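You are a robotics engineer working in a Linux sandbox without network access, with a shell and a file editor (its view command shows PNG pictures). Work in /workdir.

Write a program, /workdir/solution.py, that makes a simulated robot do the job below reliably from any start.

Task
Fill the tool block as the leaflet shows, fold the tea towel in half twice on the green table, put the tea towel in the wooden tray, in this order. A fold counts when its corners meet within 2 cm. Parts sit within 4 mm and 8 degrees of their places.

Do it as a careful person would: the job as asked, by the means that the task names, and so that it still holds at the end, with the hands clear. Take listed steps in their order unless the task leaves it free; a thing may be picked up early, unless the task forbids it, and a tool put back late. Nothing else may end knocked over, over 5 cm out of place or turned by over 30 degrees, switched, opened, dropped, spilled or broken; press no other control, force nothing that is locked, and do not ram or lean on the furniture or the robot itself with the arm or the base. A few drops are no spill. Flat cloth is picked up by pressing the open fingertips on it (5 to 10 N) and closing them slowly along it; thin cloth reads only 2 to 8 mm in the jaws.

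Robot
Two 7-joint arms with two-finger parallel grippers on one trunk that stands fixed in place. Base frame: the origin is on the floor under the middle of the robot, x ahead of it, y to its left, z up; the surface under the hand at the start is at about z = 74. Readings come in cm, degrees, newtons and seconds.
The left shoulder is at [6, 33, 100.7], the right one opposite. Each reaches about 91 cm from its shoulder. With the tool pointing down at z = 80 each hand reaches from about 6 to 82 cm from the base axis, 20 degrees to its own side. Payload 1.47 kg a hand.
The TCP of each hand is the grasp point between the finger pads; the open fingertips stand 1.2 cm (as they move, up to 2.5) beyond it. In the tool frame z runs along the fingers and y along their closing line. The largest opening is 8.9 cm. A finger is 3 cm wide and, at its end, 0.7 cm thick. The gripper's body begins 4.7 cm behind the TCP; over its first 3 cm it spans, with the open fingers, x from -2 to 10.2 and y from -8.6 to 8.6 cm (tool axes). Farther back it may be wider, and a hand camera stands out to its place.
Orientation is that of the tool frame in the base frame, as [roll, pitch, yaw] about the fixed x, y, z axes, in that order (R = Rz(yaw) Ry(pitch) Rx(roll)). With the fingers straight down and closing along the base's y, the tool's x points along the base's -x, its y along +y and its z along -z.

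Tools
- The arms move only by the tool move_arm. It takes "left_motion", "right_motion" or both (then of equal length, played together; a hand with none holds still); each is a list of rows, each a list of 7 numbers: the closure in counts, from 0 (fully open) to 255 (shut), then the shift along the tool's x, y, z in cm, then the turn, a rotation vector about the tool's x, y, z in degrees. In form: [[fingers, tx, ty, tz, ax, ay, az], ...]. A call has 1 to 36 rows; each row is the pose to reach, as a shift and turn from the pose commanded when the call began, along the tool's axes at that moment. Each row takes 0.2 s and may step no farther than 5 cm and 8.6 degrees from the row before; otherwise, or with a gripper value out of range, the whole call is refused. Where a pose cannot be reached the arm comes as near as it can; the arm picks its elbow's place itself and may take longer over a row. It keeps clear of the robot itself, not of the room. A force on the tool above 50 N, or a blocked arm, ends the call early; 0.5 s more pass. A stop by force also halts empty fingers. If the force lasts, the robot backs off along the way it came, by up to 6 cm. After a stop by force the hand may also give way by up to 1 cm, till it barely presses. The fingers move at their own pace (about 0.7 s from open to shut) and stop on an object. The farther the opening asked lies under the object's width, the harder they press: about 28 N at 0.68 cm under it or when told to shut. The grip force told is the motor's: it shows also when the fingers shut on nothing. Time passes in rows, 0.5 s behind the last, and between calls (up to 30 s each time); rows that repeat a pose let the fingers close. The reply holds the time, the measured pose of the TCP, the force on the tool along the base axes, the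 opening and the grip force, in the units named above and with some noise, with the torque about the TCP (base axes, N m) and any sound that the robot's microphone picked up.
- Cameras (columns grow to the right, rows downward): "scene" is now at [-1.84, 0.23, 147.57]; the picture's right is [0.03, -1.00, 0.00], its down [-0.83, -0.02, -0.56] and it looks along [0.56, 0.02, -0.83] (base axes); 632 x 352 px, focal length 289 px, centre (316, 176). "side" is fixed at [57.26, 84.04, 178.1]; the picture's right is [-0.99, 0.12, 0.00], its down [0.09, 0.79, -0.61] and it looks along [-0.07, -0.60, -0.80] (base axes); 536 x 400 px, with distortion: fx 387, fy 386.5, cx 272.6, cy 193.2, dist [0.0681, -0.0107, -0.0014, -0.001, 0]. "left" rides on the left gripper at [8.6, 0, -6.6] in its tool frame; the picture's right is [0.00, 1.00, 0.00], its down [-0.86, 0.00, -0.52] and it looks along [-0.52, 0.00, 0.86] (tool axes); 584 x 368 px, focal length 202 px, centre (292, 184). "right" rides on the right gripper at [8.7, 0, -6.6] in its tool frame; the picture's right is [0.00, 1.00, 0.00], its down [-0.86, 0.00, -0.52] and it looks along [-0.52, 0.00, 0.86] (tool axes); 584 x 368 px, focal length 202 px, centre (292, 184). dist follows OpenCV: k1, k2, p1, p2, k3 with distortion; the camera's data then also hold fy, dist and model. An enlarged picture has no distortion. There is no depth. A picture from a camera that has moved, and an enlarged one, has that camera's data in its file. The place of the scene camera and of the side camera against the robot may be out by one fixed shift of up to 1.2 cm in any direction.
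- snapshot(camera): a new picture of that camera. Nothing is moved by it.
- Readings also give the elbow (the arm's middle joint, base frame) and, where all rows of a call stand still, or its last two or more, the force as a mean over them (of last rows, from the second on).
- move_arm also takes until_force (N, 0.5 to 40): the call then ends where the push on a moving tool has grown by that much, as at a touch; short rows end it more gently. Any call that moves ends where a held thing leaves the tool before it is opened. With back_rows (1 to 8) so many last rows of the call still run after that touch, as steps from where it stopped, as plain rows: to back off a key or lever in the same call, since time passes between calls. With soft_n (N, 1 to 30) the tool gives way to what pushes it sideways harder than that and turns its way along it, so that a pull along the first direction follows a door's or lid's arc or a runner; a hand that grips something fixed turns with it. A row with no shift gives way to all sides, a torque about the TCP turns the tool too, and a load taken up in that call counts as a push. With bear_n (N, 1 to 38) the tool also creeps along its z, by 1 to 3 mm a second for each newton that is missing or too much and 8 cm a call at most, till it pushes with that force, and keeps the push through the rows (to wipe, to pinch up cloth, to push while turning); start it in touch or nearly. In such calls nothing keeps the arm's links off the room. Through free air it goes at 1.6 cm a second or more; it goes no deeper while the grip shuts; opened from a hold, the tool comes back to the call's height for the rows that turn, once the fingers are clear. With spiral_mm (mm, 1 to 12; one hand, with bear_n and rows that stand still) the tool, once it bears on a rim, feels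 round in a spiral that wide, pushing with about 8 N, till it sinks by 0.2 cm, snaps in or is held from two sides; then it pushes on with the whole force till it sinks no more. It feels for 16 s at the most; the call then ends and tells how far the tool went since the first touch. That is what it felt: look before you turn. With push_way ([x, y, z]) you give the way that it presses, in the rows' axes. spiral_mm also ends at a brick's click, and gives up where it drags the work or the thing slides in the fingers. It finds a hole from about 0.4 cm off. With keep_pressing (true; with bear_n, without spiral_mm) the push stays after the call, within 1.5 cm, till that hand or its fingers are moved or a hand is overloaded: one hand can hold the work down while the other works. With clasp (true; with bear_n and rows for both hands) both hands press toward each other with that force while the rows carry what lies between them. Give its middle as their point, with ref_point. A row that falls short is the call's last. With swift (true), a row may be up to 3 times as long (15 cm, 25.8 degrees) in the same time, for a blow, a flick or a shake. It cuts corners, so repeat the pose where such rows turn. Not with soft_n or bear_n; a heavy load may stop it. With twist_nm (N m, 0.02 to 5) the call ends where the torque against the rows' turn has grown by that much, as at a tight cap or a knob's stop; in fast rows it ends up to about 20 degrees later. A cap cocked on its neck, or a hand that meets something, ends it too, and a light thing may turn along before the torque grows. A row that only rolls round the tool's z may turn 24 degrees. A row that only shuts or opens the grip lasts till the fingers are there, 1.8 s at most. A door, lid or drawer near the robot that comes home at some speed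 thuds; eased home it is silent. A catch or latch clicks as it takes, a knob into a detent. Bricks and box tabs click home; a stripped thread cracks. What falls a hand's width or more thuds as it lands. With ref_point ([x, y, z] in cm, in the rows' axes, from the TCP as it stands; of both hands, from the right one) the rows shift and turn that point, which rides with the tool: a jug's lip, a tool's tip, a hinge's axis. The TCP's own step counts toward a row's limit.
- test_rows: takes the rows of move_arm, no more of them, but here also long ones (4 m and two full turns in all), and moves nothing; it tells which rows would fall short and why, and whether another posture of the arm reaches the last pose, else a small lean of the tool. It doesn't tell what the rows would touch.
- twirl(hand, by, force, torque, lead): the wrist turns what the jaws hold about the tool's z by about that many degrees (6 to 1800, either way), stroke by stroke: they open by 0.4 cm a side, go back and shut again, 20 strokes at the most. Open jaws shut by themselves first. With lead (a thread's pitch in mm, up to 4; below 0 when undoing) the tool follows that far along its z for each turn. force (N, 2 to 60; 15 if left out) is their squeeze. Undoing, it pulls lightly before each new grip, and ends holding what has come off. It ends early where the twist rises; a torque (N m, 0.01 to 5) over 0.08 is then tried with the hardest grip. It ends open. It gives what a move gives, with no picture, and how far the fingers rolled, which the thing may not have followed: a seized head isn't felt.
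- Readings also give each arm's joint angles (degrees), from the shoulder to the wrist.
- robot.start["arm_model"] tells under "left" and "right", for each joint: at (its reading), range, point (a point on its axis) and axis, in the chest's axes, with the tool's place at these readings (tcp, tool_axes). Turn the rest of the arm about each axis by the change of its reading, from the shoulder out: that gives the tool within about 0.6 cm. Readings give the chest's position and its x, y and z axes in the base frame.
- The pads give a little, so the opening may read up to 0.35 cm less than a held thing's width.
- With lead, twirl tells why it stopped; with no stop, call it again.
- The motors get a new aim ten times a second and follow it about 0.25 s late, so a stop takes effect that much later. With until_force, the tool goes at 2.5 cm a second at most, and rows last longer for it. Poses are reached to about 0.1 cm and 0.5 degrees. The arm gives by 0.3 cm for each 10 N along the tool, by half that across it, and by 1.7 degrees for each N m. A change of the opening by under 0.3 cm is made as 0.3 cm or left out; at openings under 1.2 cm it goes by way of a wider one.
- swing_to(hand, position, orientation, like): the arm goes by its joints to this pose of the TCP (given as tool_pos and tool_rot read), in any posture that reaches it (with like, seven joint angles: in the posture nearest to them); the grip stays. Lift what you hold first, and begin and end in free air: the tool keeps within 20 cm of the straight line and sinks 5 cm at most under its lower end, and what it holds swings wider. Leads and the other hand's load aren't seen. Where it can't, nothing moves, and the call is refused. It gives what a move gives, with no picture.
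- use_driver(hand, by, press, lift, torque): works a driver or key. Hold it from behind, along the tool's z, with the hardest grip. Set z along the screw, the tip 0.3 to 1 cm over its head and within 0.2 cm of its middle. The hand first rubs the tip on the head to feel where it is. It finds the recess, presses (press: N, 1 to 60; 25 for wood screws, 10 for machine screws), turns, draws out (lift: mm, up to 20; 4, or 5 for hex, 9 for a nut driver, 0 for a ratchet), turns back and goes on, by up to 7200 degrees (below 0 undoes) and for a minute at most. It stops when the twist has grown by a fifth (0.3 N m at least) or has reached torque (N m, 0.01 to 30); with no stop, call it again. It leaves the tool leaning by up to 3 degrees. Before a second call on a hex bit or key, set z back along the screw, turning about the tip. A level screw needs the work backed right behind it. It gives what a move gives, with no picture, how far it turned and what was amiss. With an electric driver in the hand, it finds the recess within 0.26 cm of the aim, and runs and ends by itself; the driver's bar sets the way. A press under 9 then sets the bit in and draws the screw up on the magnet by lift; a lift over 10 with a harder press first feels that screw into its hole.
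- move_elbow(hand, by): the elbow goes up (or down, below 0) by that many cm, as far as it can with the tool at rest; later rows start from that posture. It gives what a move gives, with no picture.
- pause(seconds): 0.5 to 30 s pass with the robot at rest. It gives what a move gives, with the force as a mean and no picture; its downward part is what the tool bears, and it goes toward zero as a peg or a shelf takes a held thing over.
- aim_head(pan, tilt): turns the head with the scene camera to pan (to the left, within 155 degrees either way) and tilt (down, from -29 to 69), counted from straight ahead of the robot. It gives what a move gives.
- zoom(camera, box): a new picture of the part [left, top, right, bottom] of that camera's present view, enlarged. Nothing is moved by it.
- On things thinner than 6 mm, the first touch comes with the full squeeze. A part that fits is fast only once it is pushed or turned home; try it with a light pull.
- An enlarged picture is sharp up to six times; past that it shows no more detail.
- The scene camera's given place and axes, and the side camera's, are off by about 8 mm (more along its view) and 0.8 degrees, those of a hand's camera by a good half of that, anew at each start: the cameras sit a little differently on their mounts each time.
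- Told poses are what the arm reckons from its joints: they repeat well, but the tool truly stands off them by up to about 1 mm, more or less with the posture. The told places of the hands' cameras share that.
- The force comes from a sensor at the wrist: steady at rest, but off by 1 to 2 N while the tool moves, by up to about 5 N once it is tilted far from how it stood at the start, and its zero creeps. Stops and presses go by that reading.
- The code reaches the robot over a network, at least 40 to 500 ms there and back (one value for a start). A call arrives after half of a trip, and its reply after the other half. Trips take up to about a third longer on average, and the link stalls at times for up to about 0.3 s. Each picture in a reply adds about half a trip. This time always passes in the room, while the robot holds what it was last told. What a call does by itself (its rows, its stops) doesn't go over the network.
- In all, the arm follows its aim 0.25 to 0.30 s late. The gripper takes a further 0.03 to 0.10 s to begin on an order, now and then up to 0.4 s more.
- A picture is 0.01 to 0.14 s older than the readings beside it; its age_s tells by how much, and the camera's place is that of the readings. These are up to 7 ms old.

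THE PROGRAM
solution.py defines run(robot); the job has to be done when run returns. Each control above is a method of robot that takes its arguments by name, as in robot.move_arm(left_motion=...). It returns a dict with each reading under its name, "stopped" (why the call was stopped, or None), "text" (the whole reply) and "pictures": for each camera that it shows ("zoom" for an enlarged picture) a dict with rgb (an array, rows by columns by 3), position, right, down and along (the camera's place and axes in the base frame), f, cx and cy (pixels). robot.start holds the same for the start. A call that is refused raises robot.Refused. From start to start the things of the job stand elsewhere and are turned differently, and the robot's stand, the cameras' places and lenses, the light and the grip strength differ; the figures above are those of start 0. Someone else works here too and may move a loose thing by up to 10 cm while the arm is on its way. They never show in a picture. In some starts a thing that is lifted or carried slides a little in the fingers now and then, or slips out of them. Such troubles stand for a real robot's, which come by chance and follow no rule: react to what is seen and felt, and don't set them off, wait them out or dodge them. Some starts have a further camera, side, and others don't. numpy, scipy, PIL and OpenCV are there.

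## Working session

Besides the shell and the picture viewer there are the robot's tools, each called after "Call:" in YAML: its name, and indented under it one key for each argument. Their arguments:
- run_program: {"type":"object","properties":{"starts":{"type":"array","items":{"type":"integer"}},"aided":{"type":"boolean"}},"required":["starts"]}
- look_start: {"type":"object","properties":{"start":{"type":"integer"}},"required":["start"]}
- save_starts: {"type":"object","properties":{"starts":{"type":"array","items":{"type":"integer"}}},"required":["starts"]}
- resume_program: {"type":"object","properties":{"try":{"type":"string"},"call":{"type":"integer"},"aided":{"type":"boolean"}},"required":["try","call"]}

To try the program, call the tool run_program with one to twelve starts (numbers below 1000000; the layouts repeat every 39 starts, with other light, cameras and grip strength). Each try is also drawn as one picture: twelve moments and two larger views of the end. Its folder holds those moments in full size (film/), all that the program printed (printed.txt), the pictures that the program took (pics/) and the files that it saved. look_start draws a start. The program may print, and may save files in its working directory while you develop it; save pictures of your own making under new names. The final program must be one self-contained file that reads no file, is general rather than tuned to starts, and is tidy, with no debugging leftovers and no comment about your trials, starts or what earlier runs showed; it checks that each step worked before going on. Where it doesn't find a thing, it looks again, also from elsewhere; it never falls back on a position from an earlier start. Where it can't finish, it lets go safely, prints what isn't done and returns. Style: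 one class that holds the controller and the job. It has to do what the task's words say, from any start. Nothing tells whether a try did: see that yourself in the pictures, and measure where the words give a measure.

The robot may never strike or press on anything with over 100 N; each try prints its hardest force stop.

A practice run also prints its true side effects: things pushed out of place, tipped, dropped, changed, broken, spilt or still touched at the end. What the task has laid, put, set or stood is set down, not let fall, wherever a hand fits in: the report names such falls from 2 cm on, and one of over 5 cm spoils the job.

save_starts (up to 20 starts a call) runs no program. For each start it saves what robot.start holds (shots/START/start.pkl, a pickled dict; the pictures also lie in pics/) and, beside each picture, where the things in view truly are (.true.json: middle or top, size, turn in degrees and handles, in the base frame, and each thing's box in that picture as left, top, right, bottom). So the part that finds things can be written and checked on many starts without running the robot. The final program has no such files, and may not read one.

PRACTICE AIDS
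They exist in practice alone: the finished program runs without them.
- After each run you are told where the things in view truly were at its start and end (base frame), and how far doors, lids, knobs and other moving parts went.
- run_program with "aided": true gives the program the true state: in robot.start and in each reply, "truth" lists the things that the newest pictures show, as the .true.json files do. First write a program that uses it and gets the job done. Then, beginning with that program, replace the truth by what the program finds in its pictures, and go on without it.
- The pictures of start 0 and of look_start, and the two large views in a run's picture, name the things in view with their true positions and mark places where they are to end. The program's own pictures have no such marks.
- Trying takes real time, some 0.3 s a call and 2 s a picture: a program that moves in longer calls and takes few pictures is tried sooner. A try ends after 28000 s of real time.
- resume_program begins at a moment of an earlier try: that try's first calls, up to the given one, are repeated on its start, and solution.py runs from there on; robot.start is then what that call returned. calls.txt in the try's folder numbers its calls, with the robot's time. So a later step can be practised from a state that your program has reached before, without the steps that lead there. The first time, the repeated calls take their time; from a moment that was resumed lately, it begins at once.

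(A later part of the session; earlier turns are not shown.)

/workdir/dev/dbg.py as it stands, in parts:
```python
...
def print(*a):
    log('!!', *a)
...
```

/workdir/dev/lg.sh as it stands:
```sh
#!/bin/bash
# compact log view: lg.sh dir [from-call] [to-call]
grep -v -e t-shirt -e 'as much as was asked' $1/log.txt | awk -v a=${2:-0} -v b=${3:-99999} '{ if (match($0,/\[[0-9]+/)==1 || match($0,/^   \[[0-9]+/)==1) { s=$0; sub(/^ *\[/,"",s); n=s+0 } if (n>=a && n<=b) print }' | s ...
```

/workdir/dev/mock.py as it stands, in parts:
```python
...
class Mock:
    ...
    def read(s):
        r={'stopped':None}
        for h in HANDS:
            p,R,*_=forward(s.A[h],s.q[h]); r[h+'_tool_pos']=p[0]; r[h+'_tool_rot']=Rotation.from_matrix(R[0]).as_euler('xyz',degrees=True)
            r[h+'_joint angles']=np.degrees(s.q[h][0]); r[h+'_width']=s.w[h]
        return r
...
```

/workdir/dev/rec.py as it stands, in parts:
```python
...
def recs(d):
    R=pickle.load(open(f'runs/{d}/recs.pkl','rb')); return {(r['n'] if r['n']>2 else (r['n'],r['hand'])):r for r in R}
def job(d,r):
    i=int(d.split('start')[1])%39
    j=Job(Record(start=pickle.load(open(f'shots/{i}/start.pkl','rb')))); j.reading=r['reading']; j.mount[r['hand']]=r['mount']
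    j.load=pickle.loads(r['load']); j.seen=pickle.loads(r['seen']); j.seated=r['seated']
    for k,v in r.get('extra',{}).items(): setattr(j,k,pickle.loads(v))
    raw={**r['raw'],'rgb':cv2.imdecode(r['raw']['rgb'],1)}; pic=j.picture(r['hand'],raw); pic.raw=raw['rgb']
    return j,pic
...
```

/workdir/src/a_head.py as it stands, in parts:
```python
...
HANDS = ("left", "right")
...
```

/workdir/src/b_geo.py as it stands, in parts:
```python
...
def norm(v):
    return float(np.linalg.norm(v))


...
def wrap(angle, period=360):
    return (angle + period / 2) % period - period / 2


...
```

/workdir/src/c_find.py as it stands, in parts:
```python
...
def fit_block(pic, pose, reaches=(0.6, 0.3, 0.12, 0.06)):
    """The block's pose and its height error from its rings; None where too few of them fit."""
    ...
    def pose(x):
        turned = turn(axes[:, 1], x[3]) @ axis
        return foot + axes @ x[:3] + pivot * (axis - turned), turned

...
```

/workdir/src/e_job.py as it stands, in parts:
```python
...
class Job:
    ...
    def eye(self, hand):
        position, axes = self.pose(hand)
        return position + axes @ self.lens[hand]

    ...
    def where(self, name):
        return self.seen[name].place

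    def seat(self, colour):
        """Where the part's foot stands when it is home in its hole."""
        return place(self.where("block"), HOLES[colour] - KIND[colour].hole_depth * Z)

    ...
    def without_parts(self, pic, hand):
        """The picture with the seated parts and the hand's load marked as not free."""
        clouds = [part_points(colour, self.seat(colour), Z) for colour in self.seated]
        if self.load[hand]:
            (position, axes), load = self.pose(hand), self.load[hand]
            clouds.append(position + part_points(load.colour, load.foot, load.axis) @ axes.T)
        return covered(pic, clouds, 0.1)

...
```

Call:
run_program:
  starts: [7810,10002,10003,10005,10007,10009]
  aided: true

```text
start 7810: the program ran to its end; ended at 423 s after 233 calls; force stops 0; side effects: none; picture: runs/032_start7810/film.png
truly, at the start (base frame, cm): tool block middle [58.4, 25.4, 76.0], turned -86.0 degrees; little spade middle [40.5, 24.9, 74.7], turned -175.0 degrees; little rake middle [30.4, 25.9, 74.7], turned -173.0 degrees; little tamper middle [45.3, 23.1, 74.7], turned -180.0 degrees; little brush middle [35.7, 23.7, 74.7], turned -178.0 degrees; little dibber middle [49.5, 17.4, 74.7], turned -171.0 degrees; gravel vial middle [61.7, -5.4, 77.0], turned -170.0 degrees; sand vial middle [76.2, -5.6, 77.0], turned -76.0 degrees; charcoal vial middle [79.6, -18.9, 77.0], turned -17.0 degrees; chalk vial middle [73.9, -18.1, 77.0], turned -21.0 degrees; bark vial middle [65.0, 5.0, 77.0], turned -136.0 degrees; tea towel middle [42.8, -14.1, 74.1], its own corners [[27.4, -34.1, 74.1], [55.6, -35.1, 74.1], [57.5, 5.1, 74.1], [29.4, 6.1, 74.1]], 100% lying open; green table top [66.5, -10.0, 74.0], turned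 90.0 degrees; wooden tray top [57.1, -48.0, 74.5], turned 105.0 degrees; wooden tray middle [57.1, -48.0, 75.4], turned -75.0 degrees
truly, at the end (base frame, cm): tool block middle [58.1, 25.5, 76.0], turned -87.0 degrees; little spade middle [60.2, 35.0, 82.4], turned 93.0 degrees; little rake middle [60.4, 30.3, 81.9], turned 93.0 degrees; little tamper middle [60.7, 25.6, 81.9], turned 96.0 degrees; little brush middle [60.9, 20.9, 82.2], turned 93.0 degrees; little dibber middle [61.2, 16.2, 82.3], turned 95.0 degrees; gravel vial middle [55.8, 34.8, 79.4], turned -132.0 degrees; sand vial middle [56.0, 30.0, 79.4], turned -44.0 degrees; charcoal vial middle [56.2, 25.4, 79.4], turned 35.0 degrees; chalk vial middle [56.6, 20.7, 79.4], turned 19.0 degrees; bark vial middle [56.8, 16.0, 79.4], turned -108.0 degrees; tea towel middle [42.8, -14.1, 74.1], its own corners [[27.4, -34.1, 74.1], [55.6, -35.1, 74.1], [57.5, 5.1, 74.1], [29.4, 6.1, 74.1]], 100% lying open; green table top [66.5, -10.0, 74.0], turned 90.0 degrees; wooden tray top [57.1, -48.0, 74.5], turned 105.0 degrees; tool block leaflet middle [84.9, 22.4, 87.3], turned -85.0 degrees; wooden tray middle [57.1, -48.0, 75.4], turned -75.0 degrees

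start 10002: the program ran to its end; ended at 490 s after 227 calls; force stops 0; side effects: none; picture: runs/032_start10002/film.png
truly, at the start (base frame, cm): tool block middle [57.6, 38.9, 76.0], turned -99.0 degrees; little spade middle [35.2, 33.2, 74.7], turned -176.0 degrees; little rake middle [25.5, 33.4, 74.7], turned -174.0 degrees; little tamper middle [40.1, 42.6, 74.7], turned 179.0 degrees; little brush middle [30.2, 32.5, 74.7], turned 178.0 degrees; little dibber middle [44.7, 34.2, 74.7], turned 178.0 degrees; gravel vial middle [57.4, 13.6, 77.0], turned 126.0 degrees; sand vial middle [74.5, -0.3, 77.0], turned 2.0 degrees; charcoal vial middle [63.3, 0.2, 77.0], turned 176.0 degrees; chalk vial middle [57.2, 22.3, 77.0], turned -65.0 degrees; bark vial middle [57.3, -1.9, 77.0], turned 106.0 degrees; tea towel middle [37.5, 0.0, 74.1], its own corners [[21.9, -19.8, 74.1], [49.4, -20.7, 76.0], [52.5, 18.9, 74.1], [24.4, 20.3, 74.1]], 100% lying open; green table top [61.5, 5.0, 74.0], turned 90.0 degrees; wooden tray top [52.7, -34.6, 74.5], turned 62.0 degrees; wooden tray middle [52.7, -34.6, 75.4], turned -118.0 degrees
truly, at the end (base frame, cm): tool block middle [57.0, 38.6, 76.0], turned -99.0 degrees; little spade middle [61.1, 47.4, 82.4], turned 81.0 degrees; little rake middle [60.2, 42.8, 81.9], turned 81.0 degrees; little tamper middle [59.6, 38.1, 81.9], turned 82.0 degrees; little brush middle [58.8, 33.5, 82.2], turned 80.0 degrees; little dibber middle [58.1, 28.8, 82.3], turned 81.0 degrees; gravel vial middle [56.6, 48.1, 79.4], turned 140.0 degrees; sand vial middle [56.0, 43.5, 79.4], turned -21.0 degrees; charcoal vial middle [55.2, 38.8, 79.4], turned -162.0 degrees; chalk vial middle [54.5, 34.2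, 79.4], turned 1.0 degrees; bark vial middle [53.8, 29.6, 79.4], turned 132.0 degrees; tea towel middle [37.5, 0.0, 74.1], its own corners [[21.9, -19.8, 74.1], [49.4, -20.7, 76.0], [52.5, 18.9, 74.1], [24.4, 20.3, 74.1]], 100% lying open; green table top [61.5, 5.0, 74.0], turned 90.0 degrees; wooden tray top [52.7, -34.6, 74.5], turned 62.0 degrees; tool block leaflet middle [77.0, 28.2, 87.3], turned -89.0 degrees; wooden tray middle [52.7, -34.6, 75.4], turned -118.0 degrees

start 10003: the program ran to its end; ended at 489 s after 257 calls; force stops 0; side effects: none; picture: runs/032_start10003/film.png
truly, at the start (base frame, cm): tool block middle [56.0, 37.7, 76.0], turned 77.0 degrees; little spade middle [35.4, 29.0, 74.7], turned 179.0 degrees; little rake middle [26.2, 29.4, 74.7], turned 173.0 degrees; little tamper middle [39.8, 33.1, 74.7], turned 177.0 degrees; little brush middle [31.4, 27.9, 74.7], turned 177.0 degrees; little dibber middle [44.8, 30.7, 74.7], turned 171.0 degrees; gravel vial middle [59.6, 6.2, 77.0], turned -90.0 degrees; sand vial middle [55.7, -17.0, 77.0], turned 14.0 degrees; charcoal vial middle [57.1, -10.1, 77.0], turned 66.0 degrees; chalk vial middle [69.0, -0.8, 77.0], turned -44.0 degrees; bark vial middle [59.9, -0.4, 77.0], turned -65.0 degrees; tea towel middle [37.8, -9.8, 74.1], its own corners [[23.0, -30.3, 74.1], [51.2, -30.4, 74.1], [51.9, 9.8, 74.1], [23.8, 10.0, 74.1]], 100% lying open; green table top [61.5, -5.0, 74.0], turned 90.0 degrees; wooden tray top [45.0, -46.7, 74.5], turned 107.0 degrees
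truly, at the end (base frame, cm): tool block middle [55.8, 37.2, 76.0], turned 76.0 degrees; little spade middle [51.0, 28.7, 82.4], turned 78.0 degrees; little rake middle [52.1, 33.3, 81.9], turned 79.0 degrees; little tamper middle [53.2, 37.8, 81.9], turned 77.0 degrees; little brush middle [54.5, 42.4, 82.2], turned 76.0 degrees; little dibber middle [55.6, 47.0, 82.3], turned 76.0 degrees; gravel vial middle [55.2, 27.6, 79.4], turned -78.0 degrees; sand vial middle [55.7, -17.0, 77.0], turned 14.0 degrees; charcoal vial middle [57.1, -10.1, 77.0], turned 66.0 degrees; chalk vial middle [69.0, -0.8, 77.0], turned -44.0 degrees; bark vial middle [59.9, -0.4, 77.0], turned -65.0 degrees; tea towel middle [37.8, -9.8, 74.1], its own corners [[23.0, -30.3, 74.1], [51.2, -30.4, 74.1], [51.9, 9.8, 74.1], [23.8, 10.0, 74.1]], 100% lying open; green table top [61.5, -5.0, 74.0], turned 90.0 degrees; wooden tray top [45.0, -46.7, 74.5], turned 107.0 degrees; tool block leaflet middle [77.7, 24.8, 87.3], turned -89.0 degrees; wooden tray middle [45.0, -46.7, 75.4], turned -73.0 degrees

start 10005: the program ran to its end; ended at 1169 s after 524 calls; force stops 0; side effects: none; picture: runs/032_start10005/film.png
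truly, at the start (base frame, cm): tool block middle [58.6, 27.5, 76.0], turned -85.0 degrees; little spade middle [40.1, 30.1, 74.7], turned -177.0 degrees; little rake middle [30.9, 32.2, 74.7], turned -178.0 degrees; little tamper middle [45.3, 31.7, 74.7], turned 179.0 degrees; little brush middle [36.1, 26.4, 74.7], turned -180.0 degrees; little dibber middle [49.4, 26.8, 74.7], turned -177.0 degrees; gravel vial middle [72.2, 6.2, 77.0], turned -147.0 degrees; sand vial middle [66.0, 3.1, 77.0], turned -88.0 degrees; charcoal vial middle [72.3, -1.3, 77.0], turned 81.0 degrees; chalk vial middle [62.8, -9.8, 77.0], turned 0.0 degrees; bark vial middle [65.4, -2.4, 77.0], turned -53.0 degrees; tea towel middle [44.7, -8.4, 74.1], its own corners [[29.9, -28.8, 74.1], [58.0, -29.1, 74.1], [58.9, 11.2, 74.1], [30.7, 11.4, 74.1]], 100% lying open; green table top [66.5, -5.0, 74.0], turned 90.0 degrees; wooden tray top [56.5, -43.7, 74.5], turned 86.0 degrees; tool block leaflet middle [88.8, 18.3, 87.3], turned -98.0 degrees
truly, at the end (base frame, cm): tool block middle [58.3, 27.4, 76.0], turned -87.0 degrees; little spade middle [60.5, 36.9, 82.4], turned 93.0 degrees; little rake middle [60.8, 32.2, 81.9], turned 94.0 degrees; little tamper middle [61.0, 27.5, 81.9], turned 94.0 degrees; little brush middle [61.2, 22.8, 82.2], turned 95.0 degrees; little dibber middle [61.4, 18.1, 82.3], turned 95.0 degrees; gravel vial middle [56.0, 36.7, 79.4], turned -123.0 degrees; sand vial middle [56.4, 32.0, 79.4], turned -21.0 degrees; charcoal vial middle [56.6, 27.4, 79.4], turned 111.0 degrees; chalk vial middle [65.0, -6.0, 75.5], turned -33.0 degrees; bark vial middle [56.9, 18.0, 79.4], turned -19.0 degrees; tea towel middle [44.7, -8.4, 74.1], its own corners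 [[29.9, -28.8, 74.1], [58.0, -29.1, 74.1], [58.9, 11.2, 74.1], [30.7, 11.4, 74.1]], 100% lying open; green table top [66.5, -5.0, 74.0], turned 90.0 degrees; wooden tray top [56.5, -43.7, 74.5], turned 86.0 degrees; tool block leaflet middle [88.8, 18.3, 87.3], turned -98.0 degrees; wooden tray middle [56.5, -43.7, 75.4], turned -94.0 degrees

start 10007: the program ran to its end; ended at 597 s after 262 calls; force stops 0; side effects: none; picture: runs/032_start10007/film.png
truly, at the start (base frame, cm): tool block middle [55.6, 31.7, 76.0], turned -95.0 degrees; little spade middle [35.8, 26.8, 74.7], turned -176.0 degrees; little rake middle [25.6, 26.9, 74.7], turned 180.0 degrees; little tamper middle [40.6, 25.8, 74.7], turned -176.0 degrees; little brush middle [31.4, 27.9, 74.7], turned 178.0 degrees; little dibber middle [46.1, 25.6, 74.7], turned -168.0 degrees; gravel vial middle [56.3, 11.1, 77.0], turned 80.0 degrees; sand vial middle [40.4, 15.3, 77.0], turned 16.0 degrees; charcoal vial middle [65.2, -18.4, 77.0], turned 141.0 degrees; chalk vial middle [60.9, -6.2, 77.0], turned 23.0 degrees; bark vial middle [71.8, 2.0, 77.0], turned 17.0 degrees; tea towel middle [38.1, -9.1, 74.1], its own corners [[23.7, -29.8, 74.1], [51.8, -29.5, 74.1], [51.9, 10.8, 74.1], [23.7, 10.4, 74.1]], 100% lying open; green table top [61.5, -5.0, 74.0], turned 90.0 degrees; wooden tray top [47.6, -49.1, 74.5], turned 101.0 degrees; tool block leaflet middle [76.3, 30.0, 87.3], turned -91.0 degrees
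truly, at the end (base frame, cm): tool block middle [55.2, 32.9, 76.0], turned -99.0 degrees; little spade middle [59.2, 41.8, 82.4], turned 80.0 degrees; little rake middle [58.5, 37.2, 81.9], turned 82.0 degrees; little tamper middle [57.8, 32.5, 81.9], turned 85.0 degrees; little brush middle [57.1, 27.8, 82.2], turned 83.0 degrees; little dibber middle [56.4, 23.2, 82.3], turned 86.0 degrees; gravel vial middle [54.8, 42.5, 79.4], turned 95.0 degrees; sand vial middle [54.1, 37.8, 79.4], turned 34.0 degrees; charcoal vial middle [53.5, 33.1, 79.4], turned 173.0 degrees; chalk vial middle [52.8, 28.5, 79.4], turned 52.0 degrees; bark vial middle [51.9, 23.9, 79.4], turned -7.0 degrees; tea towel middle [38.1, -9.1, 74.1], its own corners [[23.7, -29.8, 74.1], [51.8, -29.5, 74.1], [51.9, 10.8, 74.1], [23.7, 10.4, 74.1]], 100% lying open; green table top [61.5, -5.0, 74.0], turned 90.0 degrees; wooden tray top [47.6, -49.1, 74.5], turned 101.0 degrees; tool block leaflet middle [76.3, 30.0, 87.3], turned -91.0 degrees; wooden tray middle [47.6, -49.1, 75.4], turned -79.0 degrees

start 10009: the program ran to its end; ended at 976 s after 408 calls; force stops 0; side effects: none; picture: runs/032_start10009/film.png
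truly, at the start (base frame, cm): tool block middle [64.1, 45.5, 76.0], turned 100.0 degrees; little spade middle [46.2, 40.0, 74.7], turned 179.0 degrees; little rake middle [37.4, 32.7, 74.7], turned 177.0 degrees; little tamper middle [50.3, 38.1, 74.7], turned -180.0 degrees; little brush middle [41.7, 36.6, 74.7], turned 178.0 degrees; little dibber middle [53.9, 37.7, 74.7], turned -178.0 degrees; gravel vial middle [76.3, -12.5, 77.0], turned -167.0 degrees; sand vial middle [74.2, 0.8, 77.0], turned -18.0 degrees; charcoal vial middle [68.6, -5.4, 77.0], turned 31.0 degrees; chalk vial middle [67.4, 19.6, 77.0], turned 177.0 degrees; bark vial middle [68.5, 25.2, 77.0], turned -79.0 degrees; tea towel middle [51.3, 3.5, 74.1], its own corners [[36.4, -16.9, 74.1], [64.5, -17.1, 74.1], [65.5, 23.0, 74.1], [37.4, 23.3, 74.1]], 100% lying open; green table top [71.5, 5.0, 74.0], turned 90.0 degrees; wooden tray top [53.9, -35.7, 74.5], turned 104.0 degrees; wooden tray middle [53.9, -35.7, 75.4], turned -76.0 degrees
truly, at the end (base frame, cm): tool block middle [63.2, 45.9, 76.0], turned 102.0 degrees; little spade middle [62.5, 36.1, 82.4], turned 103.0 degrees; little rake middle [61.6, 40.7, 81.9], turned 103.0 degrees; little tamper middle [60.6, 45.3, 81.9], turned 102.0 degrees; little brush middle [59.6, 49.9, 82.2], turned 104.0 degrees; little dibber middle [58.7, 54.6, 82.3], turned 104.0 degrees; gravel vial middle [76.3, -12.5, 77.0], turned -167.0 degrees; sand vial middle [66.0, 41.6, 79.4], turned 20.0 degrees; charcoal vial middle [41.0, -21.0, 77.0], turned 5.0 degrees; chalk vial middle [64.0, 50.9, 79.4], turned -155.0 degrees; bark vial middle [71.6, 22.7, 75.5], turned -169.0 degrees; tea towel middle [51.3, 3.5, 74.1], its own corners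 [[36.4, -16.9, 74.1], [64.5, -17.1, 74.1], [65.5, 23.0, 74.1], [37.4, 23.3, 74.1]], 100% lying open; green table top [71.5, 5.0, 74.0], turned 90.0 degrees; wooden tray top [53.9, -35.7, 74.5], turned 104.0 degrees; wooden tray middle [53.9, -35.7, 75.4], turned -76.0 degrees
```

```bash
cd /workdir; for d in runs/032_*; do echo == $d; dev/lg.sh $d | grep -e SLID -e '!!' -e TM -e SPIRAL -e stopped -e END -e 'seated False' -e ound -e ' block ' -e Error | cut -c1-210 | awk '{k=$0; sub(/^ *\[[0-9]+\]/,"",k); c[k]++; if (c[k]<=2) print}' | head -42; done
```

```text
== runs/032_start10002
[31] block True [.19 -.02 359.55 .02]
[52] block True [.17 -.02 359.62 .02]
[54] block True [.14 .02 359.63 -.01]
[57] SPIRAL time_s: 122.2 left_tool_pos: [58.83, 38.18, 85.51] left_tool_rot: [179.1, 43.4, 172.6] left_ft_force: [.3, 3.4, 8.3] left_mean force: [-1.06, .17, 8.14] left_ft_torque: [.15, -.24, .04] left_width: 
[57] SLID yellow hand [-.13 -.04 -.24] base [-.08 -.04 .26] tilt 3 exp 1 w 1.52 h 12
!! Trying again: the tamper didn't go into its hole.
[60] block True [.21 . 359.62 .02]
[62] block True [.16 -.02 359.63 .]
[65] SLID yellow hand [.21 .15 -.17] base [-.24 .19 -.02] tilt 0 exp 0 w 2.77 h 8
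[80] block True [.19 . 359.67 .02]
[82] block True [.16 -.01 359.76 .04]
[85] SPIRAL time_s: 193.2 left_tool_pos: [59.08, 48.03, 82.26] left_tool_rot: [-179.5, 44.0, 170.5] left_ft_force: [1.2, -4.7, 9.7] left_mean force: [-.39, .39, 7.21] left_ft_torque: [-.28, -.17, -.13] left_wid
[85] SLID red hand [-.14 . -.21] base [-.05 .01 .25] tilt 2 exp 1 w 1.49 h 8
[86] SLID red hand [-.19 -.18 .15] base [.21 -.22 .03] tilt 0 exp 1 w 2.77 h 8
[101] block True [.13 -.04 360.22 .03]
[106] SPIRAL time_s: 249.7 left_tool_pos: [56.58, 33.95, 82.4] left_tool_rot: [-179.0, 43.4, 171.3] left_ft_force: [-1.2, -5.1, 8.9] left_mean force: [-.71, .47, 7.21] left_ft_torque: [-.27, -.1, -.14] left_wid
[107] SLID purple hand [-.24 -.16 -.06] base [.1 -.18 .21] tilt 0 exp 1 w 2.77 h 8
[122] block True [.21 -.07 360.11 .02]
[124] block True [.13 -.08 360.19 .02]
 [166] stopped: stopped in row 3 (left hand): it sank and bears again, or is held from two sides; the commanded pose is now the measured one
[166] SPIRAL time_s: 373.0 left_tool_pos: [56.7, 48.02, 82.34] left_tool_rot: [179.8, -.2, 171.0] left_ft_force: [.3, 1.0, 1.2] left_mean force: [-.48, -.15, 6.47] left_ft_torque: [-.01, .06, -.01] left_width: 
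[181] block True [.11 -.08 359.91 -.02]
[199] block True [.12 -.07 359.93 -.01]
[220] block True [.12 -.08 360.04 .]
[227] END real 752 cpu 26
== runs/032_start10003
[28] block True [.27 -.11 .14 .06]
[30] block True [.25 -.08 .22 .05]
[49] block True [.2 -.1 .07 .03]
[51] block True [.17 -.12 .14 .01]
[68] block True [.2 -.13 .05 -.]
[70] block True [.18 -.11 .14 -.01]
[88] block True [.19 -.12 .1 .03]
[90] block True [.18 -.1 .08 .02]
[108] block True [.22 -.11 -.01 .01]
[110] block True [.21 -.13 .07 .02]
[113] SPIRAL time_s: 234.7 left_tool_pos: [49.81, 33.78, 82.28] left_tool_rot: [-179.6, 43.9, 168.4] left_ft_force: [5.2, -2.7, 7.3] left_mean force: [1.08, 1.49, 5.96] left_ft_torque: [-.32, -.19, -.21] left_w
[114] SLID blue hand [-.27 -.04 .03] base [.2 -.08 .17] tilt 0 exp 1 w 2.75 h 8
!! Trying again: the gravel vial isn't where it was seen.
!! Trying again: the gravel vial isn't where it was seen.
[250] block True [.22 -.07 -.22 -.11]
[252] block True [.2 -.05 -.19 -.09]
[257] seated False err [.09 .01 .] yaw -78.0 tilt 0 
!! Trying again: the gravel vial doesn't stand in its hole.
 job.look_round(); job.fill_block()
 raise RuntimeError("the block isn't filled")
RuntimeError: the block isn't filled
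[257] END real 705 cpu 46
== runs/032_start10005
[54] block True [-.15 -.05 360.21 -.04]
[56] block True [-.1 -.09 360.23 -.05]
[74] block True [-.1 -.1 360.27 -.03]
[94] block True [-.12 -.07 360.12 -.05]
[114] block True [-.12 -.09 360.21 -.03]
[133] block True [-.11 -.1 360.16 -.08]
[135] block True [-.08 -.09 360.18 -.06]
[138] SPIRAL time_s: 279.3 left_tool_pos: [54.54, 36.28, 82.22] left_tool_rot: [-179.6, 15.8, -174.6] left_ft_force: [2.9, -4.0, 8.7] left_mean force: [-.3, .06, 6.91] left_ft_torque: [-.1, -.13, .0] left_width
[154] block True [-.2 -.05 360.38 -.13]
 [159] stopped: stopped in row 3 (left hand): it sank and bears again, or is held from two sides; the commanded pose is now the measured one
[159] SPIRAL time_s: 327.7 left_tool_pos: [56.16, 32.02, 82.36] left_tool_rot: [-179.8, -.3, -174.3] left_ft_force: [.1, -.2, .8] left_mean force: [-.65, -.27, 6.35] left_ft_torque: [-.03, .02, -.01] left_width
[178] SPIRAL time_s: 374.4 left_tool_pos: [56.72, 18.03, 82.27] left_tool_rot: [-179.4, .3, -175.4] left_ft_force: [-.1, -4.5, 8.0] left_mean force: [.02, -.2, 7.1] left_ft_torque: [-.16, .03, -.01] left_width:
 [209] stopped: stopped in row 4 (left hand): the held thing left the tool; the commanded pose is now the measured one
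[209] SLID white hand [3.94 4.33 12.63] base [2.24 3.73 -13.22] tilt 90 exp 0 w .0 h 18
!! Trying again: the left hand didn't get through (stopped in row 4 (left hand): the held thing left the tool; the commanded pose is now the measured one).
!! Trying again: the chalk vial isn't where it was seen.
!! Trying again: the chalk vial isn't where it was seen.
 job.look_round(); job.fill_block()
 raise RuntimeError("the block isn't filled")
RuntimeError: the block isn't filled
[524] END real 1705 cpu 165
== runs/032_start10007
[32] block True [.18 -.07 359.65 .02]
[34] block True [.15 -.09 359.59 .05]
[37] SPIRAL time_s: 87.9 left_tool_pos: [54.59, 22.46, 82.4] left_tool_rot: [-179.6, 43.8, 174.3] left_ft_force: [-.4, -4.9, 8.4] left_mean force: [-.43, -1.06, 6.37] left_ft_torque: [-.05, -.18, .09] left_widt
[54] block True [.2 -.1 359.62 .03]
[56] block True [.15 -.09 359.6 .03]
[59] SPIRAL time_s: 146.5 left_tool_pos: [55.99, 32.35, 82.43] left_tool_rot: [-179.8, 43.2, 173.5] left_ft_force: [-5.9, -.6, 8.3] left_mean force: [-.59, -.95, 6.5] left_ft_torque: [.14, -.09, .13] left_width
[76] block True [.16 -.12 360.43 .04]
[78] block True [.11 -.11 360.53 .09]
[81] SPIRAL time_s: 205.7 left_tool_pos: [56.77, 42.42, 82.49] left_tool_rot: [179.9, 43.6, 171.6] left_ft_force: [-4.7, -2.7, 8.2] left_mean force: [.03, -1.3, 6.89] left_ft_torque: [.06, -.06, .1] left_width:
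[99] block True [.13 -.07 360.15 .03]
[101] block True [.08 -.11 360.1 .04]
 [104] stopped: stopped in row 3 (left hand): it sank and bears again, or is held from two sides; the commanded pose is now the measured one
[104] SPIRAL time_s: 250.3 left_tool_pos: [55.27, 28.17, 82.58] left_tool_rot: [179.8, 44.3, 174.1] left_ft_force: [.1, -.8, -.2] left_mean force: [-.8, -.44, 1.96] left_ft_torque: [.15, -.01, .16] left_width: 
[120] block True [.15 -.08 360.15 .05]
[122] block True [.1 -.08 360.19 .03]
[125] SLID blue hand [.31 -.02 .02] base [-.22 . -.22] tilt 0 exp 0 w 2.77 h 9
[138] block True [.11 -.07 360.1 -.04]
 [143] stopped: stopped in row 3 (left hand): it sank and bears again, or is held from two sides; the commanded pose is now the measured one
[143] SPIRAL time_s: 329.0 left_tool_pos: [54.73, 42.62, 82.28] left_tool_rot: [-179.9, -.1, 174.0] left_ft_force: [.1, .1, .6] left_mean force: [-.55, .14, 6.3] left_ft_torque: [.0, .08, .0] left_width: 3.0 le
[162] SPIRAL time_s: 361.4 left_tool_pos: [54.2, 37.89, 82.24] left_tool_rot: [179.9, -.2, 173.7] left_ft_force: [.2, .2, 1.0] left_mean force: [-1.03, .45, 3.92] left_ft_torque: [.0, .06, .0] left_width: 2.96 
[181] SPIRAL time_s: 412.3 left_tool_pos: [50.83, 24.07, 81.89] left_tool_rot: [-179.2, 30.8, 173.3] left_ft_force: [-.7, -6.4, 9.1] left_mean force: [-.25, -.3, 6.72] left_ft_torque: [-.05, -.04, .05] left_wid
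[204] seated False err [-.01 -.05 .] yaw 52.0 tilt 0 
!! Trying again: the chalk vial doesn't stand in its hole.
!! Trying again: the left hand has no clear way.
!! Trying again: the left hand has no clear way.
 job.look_round(); job.fill_block()
 raise RuntimeError("the block isn't filled")
RuntimeError: the block isn't filled
[262] END real 936 cpu 79
== runs/032_start10009
[34] block True [.2 .19 .15 .02]
[36] block True [.19 .21 .23 .04]
[38] SLID pink hand [-.04 -.29 -.15] base [-.02 -.3 .13] tilt 0 exp 0 w 1.5 h 12
[39] SPIRAL time_s: 92.6 left_tool_pos: [57.35, 54.5, 82.38] left_tool_rot: [-179.7, 43.6, -168.9] left_ft_force: [-2.8, -4.2, 9.0] left_mean force: [-.49, .42, 7.73] left_ft_torque: [-.25, .0, -.17] left_width
[54] block True [.17 .22 .17 .03]
[55] SLID yellow hand [-.16 -.18 -.08] base [.09 -.17 .17] tilt 1 exp 0 w 1.5 h 12
[56] block True [.17 .24 .18 .05]
[59] SPIRAL time_s: 147.6 left_tool_pos: [58.37, 45.15, 82.34] left_tool_rot: [-179.1, 43.9, -168.7] left_ft_force: [.7, -4.3, 9.5] left_mean force: [.05, .66, 7.51] left_ft_torque: [-.29, -.13, -.22] left_widt
[75] block True [.1 .14 .2 .08]
[77] block True [.09 .12 .25 .09]
[94] block True [.19 .29 .26 .06]
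[96] block True [.2 .29 .26 .04]
[99] SPIRAL time_s: 241.5 left_tool_pos: [57.58, 48.89, 82.44] left_tool_rot: [-179.7, 44.1, -165.6] left_ft_force: [4.7, 1.7, 7.8] left_mean force: [-.64, 1.17, 7.4] left_ft_torque: [-.08, -.24, -.11] left_wid
[99] SLID purple hand [-.09 -.18 -.19] base [-.02 -.19 .2] tilt 1 exp 1 w 1.5 h 8
[115] block True [.18 .2 .44 .09]
[117] block True [.15 .2 .38 .07]
[120] SLID blue hand [.05 -.26 -.07] base [-.02 -.27 .01] tilt 0 exp 0 w 2.75 h 9
 [132] stopped: stopped in row 6 (left hand): the held thing left the tool; the commanded pose is now the measured one
[132] SLID brown hand [.38 -3.56 15.43] base [1.66 -3.17 -15.43] tilt 94 exp 0 w .0 h 20
!! Trying again: the left hand didn't get through (stopped in row 6 (left hand): the held thing left the tool; the commanded pose is now the measured one).
[175] block True [.16 .08 .24 -.26]
[177] block True [.16 .09 .2 -.24]
[180] SPIRAL time_s: 423.7 left_tool_pos: [63.92, 50.98, 82.19] left_tool_rot: [-179.8, -.1, -167.0] left_ft_force: [-3.6, -2.9, 7.1] left_mean force: [-.5, .07, 6.63] left_ft_torque: [-.18, .1, .0] left_width:
[183] seated False err [.19 -.54 .] yaw -155.0 tilt 0 
!! Trying again: the chalk vial doesn't stand in its hole.
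!! Trying again: the chalk vial isn't where it was seen.
!! Trying again: the chalk vial isn't where it was seen.
!! Trying again: the bark vial isn't where it was seen.
[385] block True [.15 -.01 .21 -.22]
[387] block True [.12 -.02 .19 -.25]
 [390] stopped: stopped in row 3 (left hand): it sank and bears again, or is held from two sides; the commanded pose is now the measured one
[390] SPIRAL time_s: 938.8 left_tool_pos: [65.83, 41.63, 82.22] left_tool_rot: [179.8, -.4, -167.6] left_ft_force: [.7, .5, .0] left_mean force: [-1.35, .41, 3.49] left_ft_torque: [-.07, .13, .01] left_width: 2
!! Trying again: the left hand has no clear way.
!! Trying again: the left hand has no clear way.
 job.look_round(); job.fill_block()
 raise RuntimeError("the block isn't filled")
RuntimeError: the block isn't filled
[408] END real 1503 cpu 162
== runs/032_start7810
[58] SPIRAL time_s: 115.0 left_tool_pos: [58.87, 16.13, 82.1] left_tool_rot: [-179.0, 48.3, -175.6] left_ft_force: [-.8, -3.9, 8.1] left_mean force: [-.82, .1, 6.86] left_ft_torque: [-.19, -.14, -.09] left_widt
[59] SLID pink hand [-.21 -.14 .03] base [.17 -.13 .14] tilt 0 exp 1 w 2.75 h 8
[75] block True [.17 .01 360.05 .03]
[77] block True [.15 -.01 360.06 .02]
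[115] block True [.12 -.01 360.07 .]
[117] block True [.13 -.03 360.05 .02]
 [158] stopped: stopped in row 3 (left hand): it sank and bears again, or is held from two sides; the commanded pose is now the measured one
[158] SPIRAL time_s: 294.6 left_tool_pos: [55.89, 34.85, 82.26] left_tool_rot: [-179.9, -.3, -177.3] left_ft_force: [-.1, -.2, .8] left_mean force: [-1.04, -.19, 6.09] left_ft_torque: [-.07, -.03, .0] left_widt
[174] block True [.12 -.02 359.96 -.03]
 [196] stopped: stopped in row 3 (left hand): it sank and bears again, or is held from two sides; the commanded pose is now the measured one
[196] SPIRAL time_s: 358.9 left_tool_pos: [54.83, 20.52, 81.63] left_tool_rot: [179.7, 41.0, -177.4] left_ft_force: [-.6, .3, .6] left_mean force: [-2.01, .15, 3.87] left_ft_torque: [-.06, -.02, -.04] left_widt
[233] END real 620 cpu 27
```

```bash
cd /workdir && export OMP_NUM_THREADS=1 OPENBLAS_NUM_THREADS=1 && head -2 runs/032_*/log.txt | grep mounts; grep -h mounts runs/032_*/log.txt runs/010*/log.txt; cat > /tmp/a.py <<'E'
exec(open('dev/rec.py').read())
for d in ('010_start0','032_start10003','032_start10009','032_start10005','032_start10002'):
    R=recs(d); k=0
    for n,r in R.items():
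        L=pickle.loads(r['load'])[r['hand']]
        if not L or 'tool block' not in r['truth']: continue
        j,pic=job(d,r); p,A=j.pose(r['hand'])
        if norm((p-j.seat(L.colour))[:2])>8: continue
        t=r['truth']['tool block']; T=np.r_[t['centre'][:2],t['yaw'],0]
        e1=fit_block(j.without_parts(pic,'left'),j.where('block'))
        own=(np.array(r['raw']['position'])-p)@A
        ax=np.array([r['raw'][q] for q in ('right','down','along')])@A
        print(d,n,L.colour,'lens',own,j.lens['left'],'along',ax[2].round(4),'err',wrap(e1-T) if e1 is not None else None)
        k+=1
        if k>3: break
E
python /tmp/a.py
```

```text
[15 p6 t26] mounts [ 0.36 -0.75 -0.6  -0.04  0.01  0.23] [ 0.21  0.11  0.18 -0.01 -0.03  0.27] missing []
[15 p6 t26] mounts [ 0.14  0.39 -0.21 -0.02  0.01  0.2 ] [ 0.22 -0.09  0.16 -0.    0.   -0.16] missing []
[15 p6 t25] mounts [-0.25  0.67  0.26  0.04  0.01 -0.24] [-0.38 -0.05  0.53  0.01  0.05 -0.06] missing []
[15 p6 t25] mounts [ 0.17 -0.33 -0.02 -0.01  0.01  0.57] [-0.15 -0.27  1.23 -0.02  0.01 -0.38] missing []
[19 p7 t37] mounts [ 0.12 -0.21 -0.43 -0.02  0.02  0.33] [-0.04 -0.18  0.69  0.    0.06  0.22] missing []
[15 p6 t23] mounts [-0.99  0.08 -0.05  0.01  0.05 -0.19] [ 0.11  0.21  0.16 -0.   -0.05 -0.42] missing []
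[15 p6 t26] mounts [ 0.36 -0.75 -0.6  -0.04  0.01  0.23] [ 0.21  0.11  0.18 -0.01 -0.03  0.27] missing []
[15 p6 t26] mounts [ 0.14  0.39 -0.21 -0.02  0.01  0.2 ] [ 0.22 -0.09  0.16 -0.    0.   -0.16] missing []
[15 p6 t25] mounts [-0.25  0.67  0.26  0.04  0.01 -0.24] [-0.38 -0.05  0.53  0.01  0.05 -0.06] missing []
[15 p6 t25] mounts [ 0.17 -0.33 -0.02 -0.01  0.01  0.57] [-0.15 -0.27  1.23 -0.02  0.01 -0.38] missing []
[19 p7 t37] mounts [ 0.12 -0.21 -0.43 -0.02  0.02  0.33] [-0.04 -0.18  0.69  0.    0.06  0.22] missing []
[15 p6 t23] mounts [-0.99  0.08 -0.05  0.01  0.05 -0.19] [ 0.11  0.21  0.16 -0.   -0.05 -0.42] missing []
[17 p6 t29] mounts [ 0.09  0.17  0.93  0.03 -0.03 -0.23] [ 0.34 -0.03 -0.72 -0.    0.02 -0.09] missing []
[14 p6 t27] mounts [-0.02  0.38 -0.82  0.01  0.03  0.05] [-0.18 -0.04  0.48 -0.02 -0.03  0.11] missing []
010_start0 31 pink lens [ 8.76 -0.05 -6.66] [ 8.7  -0.06 -6.51] along [-0.52  0.    0.86] err [ 0.12  0.   -0.63 -0.02]
010_start0 33 pink lens [ 8.78 -0.05 -6.61] [ 8.7  -0.06 -6.51] along [-0.52 -0.    0.86] err [ 0.12 -0.03 -0.66 -0.01]
010_start0 53 pink lens [ 8.81 -0.06 -6.58] [ 8.7  -0.06 -6.51] along [-0.52  0.    0.86] err [ 0.1  -0.02 -0.6   0.  ]
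010_start0 55 pink lens [ 8.75 -0.06 -6.57] [ 8.7  -0.06 -6.51] along [-0.52 -0.    0.86] err [ 0.1  -0.03 -0.61 -0.02]
032_start10003 28 pink lens [ 8.8  -0.05 -6.64] [ 8.54  0.05 -6.51] along [-0.52 -0.    0.86] err [ 0.43 -0.06  0.13  0.2 ]
032_start10003 30 pink lens [ 8.81 -0.07 -6.63] [ 8.54  0.05 -6.51] along [-0.52 -0.    0.86] err [ 0.42 -0.04  0.24  0.19]
032_start10003 49 yellow lens [ 8.79 -0.06 -6.59] [ 8.54  0.05 -6.51] along [-0.52 -0.    0.86] err [ 0.37 -0.06  0.07  0.17]
032_start10003 51 yellow lens [ 8.79 -0.02 -6.63] [ 8.54  0.05 -6.51] along [-0.52 -0.    0.86] err [ 0.34 -0.07  0.14  0.14]
032_start10009 34 pink lens [ 8.72  0.05 -6.62] [ 8.78  0.1  -6.48] along [-0.52 -0.    0.86] err [ 0.2   0.24  0.15 -0.04]
032_start10009 36 pink lens [ 8.75  0.07 -6.63] [ 8.78  0.1  -6.48] along [-0.52 -0.    0.86] err [ 0.19  0.26  0.23 -0.03]
032_start10009 54 yellow lens [ 8.76  0.05 -6.62] [ 8.78  0.1  -6.48] along [-0.52  0.    0.86] err [ 0.16  0.27  0.17 -0.03]
032_start10009 56 yellow lens [ 8.78  0.06 -6.6 ] [ 8.78  0.1  -6.48] along [-0.52 -0.    0.86] err [ 0.17  0.29  0.18 -0.01]
032_start10005 32 pink lens [ 8.85  0.08 -6.6 ] [ 8.72  0.09 -6.54] along [-0.52  0.    0.86] err [-0.07  0.05  0.28  0.11]
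032_start10005 34 pink lens [ 8.87  0.07 -6.63] [ 8.72  0.09 -6.54] along [-0.52  0.    0.86] err [-0.01  0.06  0.39  0.1 ]
032_start10005 54 yellow lens [ 8.87  0.04 -6.59] [ 8.72  0.09 -6.54] along [-0.52  0.    0.86] err [-0.15  0.03  0.21  0.05]
032_start10005 56 yellow lens [ 8.83  0.07 -6.59] [ 8.72  0.09 -6.54] along [-0.52 -0.    0.86] err [-0.1  -0.01  0.22  0.03]
032_start10002 31 pink lens [ 8.65 -0.04 -6.48] [ 8.69 -0.13 -6.47] along [-0.52 -0.    0.86] err [ 0.08 -0.09 -0.45 -0.12]
032_start10002 33 pink lens [ 8.62 -0.06 -6.45] [ 8.69 -0.13 -6.47] along [-0.52 -0.    0.86] err [ 0.   -0.06 -0.43 -0.12]
032_start10002 52 yellow lens [ 8.64 -0.01 -6.45] [ 8.69 -0.13 -6.47] along [-0.52 -0.    0.86] err [ 0.06 -0.09 -0.38 -0.11]
032_start10002 54 yellow lens [ 8.62 -0.06 -6.46] [ 8.69 -0.13 -6.47] along [-0.52  0.    0.86] err [ 0.03 -0.05 -0.37 -0.14]
```

```bash
cd /workdir && export OMP_NUM_THREADS=1 OPENBLAS_NUM_THREADS=1 && cat > /tmp/a.py <<'E'
exec(open('dev/rec.py').read())
for d in ('010_start0','032_start10003','032_start10009','032_start10005','032_start10002','032_start7810'):
    R=recs(d)
    for hand in HANDS:
        M,b,rows,dd=[],[],[],[]
        for n,r in R.items():
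            if r['hand']!=hand: continue
            p=np.array(r['reading'][hand+'_tool_pos']); A=Rotation.from_euler('xyz',r['reading'][hand+'_tool_rot'],degrees=True).as_matrix()
            M.append(np.hstack([A,np.eye(3)])); b.append(np.array(r['raw']['position'])-p)
            C=np.array([r['raw'][q] for q in ('right','down','along')])
            rows.append((n,(b[-1]@A).round(2),A[:,2].round(1))); dd.append(Rotation.from_matrix(C@A))
        if len(b)<6: continue
        M=np.vstack(M); b=np.concatenate(b); x=np.linalg.lstsq(M,b,rcond=None)[0]; x3=np.linalg.lstsq(M[:,:3],b,rcond=None)[0]
        dr=np.array([(q*dd[0].inv()).as_rotvec(degrees=True) for q in dd])
        print(d,hand,len(rows),x,'res',(M@x-b).std().round(3),'res3',(M[:,:3]@x3-b).std().round(3),'rot sd',dr.std(0))
        if d=='032_start10003' and hand=='left':
            for row,q in list(zip(rows,dr))[:22]: print('   ',*row,q)
print(r['raw'].keys(), r['raw']['position'], r['reading'])
E
python /tmp/a.py
```

```text
010_start0 left 82 [ 8.64  0.   -6.62 -0.09 -0.06 -0.1 ] res 0.021 res3 0.044 rot sd [0.03 0.04 0.04]
032_start10003 left 72 [ 8.65 -0.   -6.63 -0.11 -0.02 -0.12] res 0.018 res3 0.053 rot sd [0.04 0.04 0.04]
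    7 [ 8.79 -0.01 -6.52] [ 0. -0. -1.] [0. 0. 0.]
    12 [ 8.78 -0.02 -6.48] [-0.  0. -1.] [-0.    0.07  0.02]
    18 [ 8.6   0.13 -6.51] [-0.1 -0.7 -0.7] [-0.12  0.06  0.05]
    26 [ 8.59  0.11 -6.53] [-0.1 -0.7 -0.7] [-0.08  0.01 -0.02]
    28 [ 8.8  -0.05 -6.64] [ 0.7 -0.2 -0.7] [-0.    0.05  0.07]
    30 [ 8.81 -0.07 -6.63] [ 0.7 -0.2 -0.7] [-0.02 -0.03  0.04]
    35 [ 8.82 -0.09 -6.62] [ 0.7 -0.2 -0.7] [ 0.   -0.03  0.07]
    39 [ 8.59  0.1  -6.53] [-0.  -0.7 -0.7] [-0.08 -0.   -0.04]
    47 [ 8.58  0.11 -6.55] [-0.  -0.7 -0.7] [-0.09 -0.04 -0.04]
    49 [ 8.79 -0.06 -6.59] [ 0.7 -0.2 -0.7] [-0.01 -0.03  0.09]
    51 [ 8.79 -0.02 -6.63] [ 0.7 -0.2 -0.7] [0.01 0.08 0.07]
    56 [ 8.82 -0.03 -6.6 ] [ 0.7 -0.2 -0.7] [0.02 0.06 0.06]
    58 [ 8.6   0.13 -6.55] [-0.  -0.7 -0.7] [-0.09  0.   -0.03]
    66 [ 8.54  0.11 -6.55] [-0.  -0.7 -0.7] [-0.1   0.04  0.05]
    68 [ 8.79 -0.03 -6.63] [ 0.7 -0.1 -0.7] [-0.01  0.08  0.09]
    70 [ 8.8  -0.06 -6.6 ] [ 0.7 -0.2 -0.7] [-0.01 -0.01  0.05]
    75 [ 8.78 -0.03 -6.61] [ 0.7 -0.2 -0.7] [-0.04 -0.01  0.05]
    78 [ 8.58  0.12 -6.52] [-0.  -0.7 -0.7] [-0.11  0.02 -0.03]
    86 [ 8.59  0.11 -6.54] [-0.  -0.7 -0.7] [-0.14 -0.02  0.01]
    88 [ 8.82 -0.04 -6.61] [ 0.7 -0.1 -0.7] [-0.05 -0.05  0.06]
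    90 [ 8.8  -0.07 -6.61] [ 0.7 -0.2 -0.7] [-0.04  0.02  0.1 ]
    95 [ 8.81 -0.04 -6.62] [ 0.7 -0.2 -0.7] [-0.04  0.04  0.06]
032_start10009 left 85 [ 8.64 -0.   -6.62 -0.09  0.03 -0.1 ] res 0.018 res3 0.052 rot sd [0.03 0.03 0.03]
032_start10009 right 36 [ 8.64 -0.   -6.9   0.04  0.05 -0.23] res 0.017 res3 0.028 rot sd [0.03 0.03 0.03]
032_start10005 left 116 [ 8.65 -0.   -6.61 -0.15  0.04 -0.14] res 0.018 res3 0.064 rot sd [0.05 0.03 0.04]
032_start10005 right 47 [ 8.63 -0.01 -6.07  0.04  0.09  0.63] res 0.019 res3 0.021 rot sd [0.03 0.04 0.04]
032_start10002 left 54 [ 8.65 -0.   -6.62  0.11 -0.04 -0.1 ] res 0.018 res3 0.041 rot sd [0.03 0.05 0.04]
032_start7810 left 52 [ 8.64  0.   -6.63  0.06  0.12 -0.15] res 0.017 res3 0.078 rot sd [0.03 0.04 0.03]
032_start7810 right 6 [ 8.62 -0.01 -6.73  0.07 -0.05 -0.04] res 0.011 res3 0.016 rot sd [0.04 0.04 0.03]
dict_keys(['position', 'right', 'down', 'along', 'f', 'cx', 'cy', 'age_s', 'rgb']) [47.52 25.01 94.77] {'stopped': None, 'time_s': 422.6, 'left_tool_pos': [56.06, 25.29, 88.27], 'left_tool_rot': [-180.0, -0.3, -177.2], 'left_ft_force': [-0.2, 0.4, -0.1], 'left_mean force': [-0.37, 0.4, 0.07], 'left_ft_torque': [-0.06, -0.04, -0.02], 'left_width': 3.57, 'left_gripper_force': 0.1, 'left_joint angles': [-104.6, -41.7, 101.0, 112.8, 45.5, 66.3, 160.4], 'left_elbow': [16.09, 14.7, 121.88], 'right_tool_pos': [33.9, -35.89, 103.91], 'right_tool_rot': [-179.9, -0.1, 149.8], 'right_ft_force': [-0.1, 0.3, -0.2], 'right_mean force': [-0.1, 0.36, -0.22], 'right_ft_torque': [-0.05, -0.02, 0.0], 'right_width': 4.47, 'right_gripper_force': 0.0, 'right_joint angles': [61.0, -60.5, -40.3, 136.0, -34.5, 96.2, -115.7], 'right_elbow': [-2.38, -55.19, 118.61], "left joints allow a turn about the tool's z of": [360.0, -20.0], 'chest position':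 [0.01, 0.0, 100.68], 'chest axes': [[1.0, 0.0, 0.0], [0.0, 1.0, 0.0], [0.0, 0.0, 1.0]], 'head pan, tilt': [-7.3, 53.9]}
```

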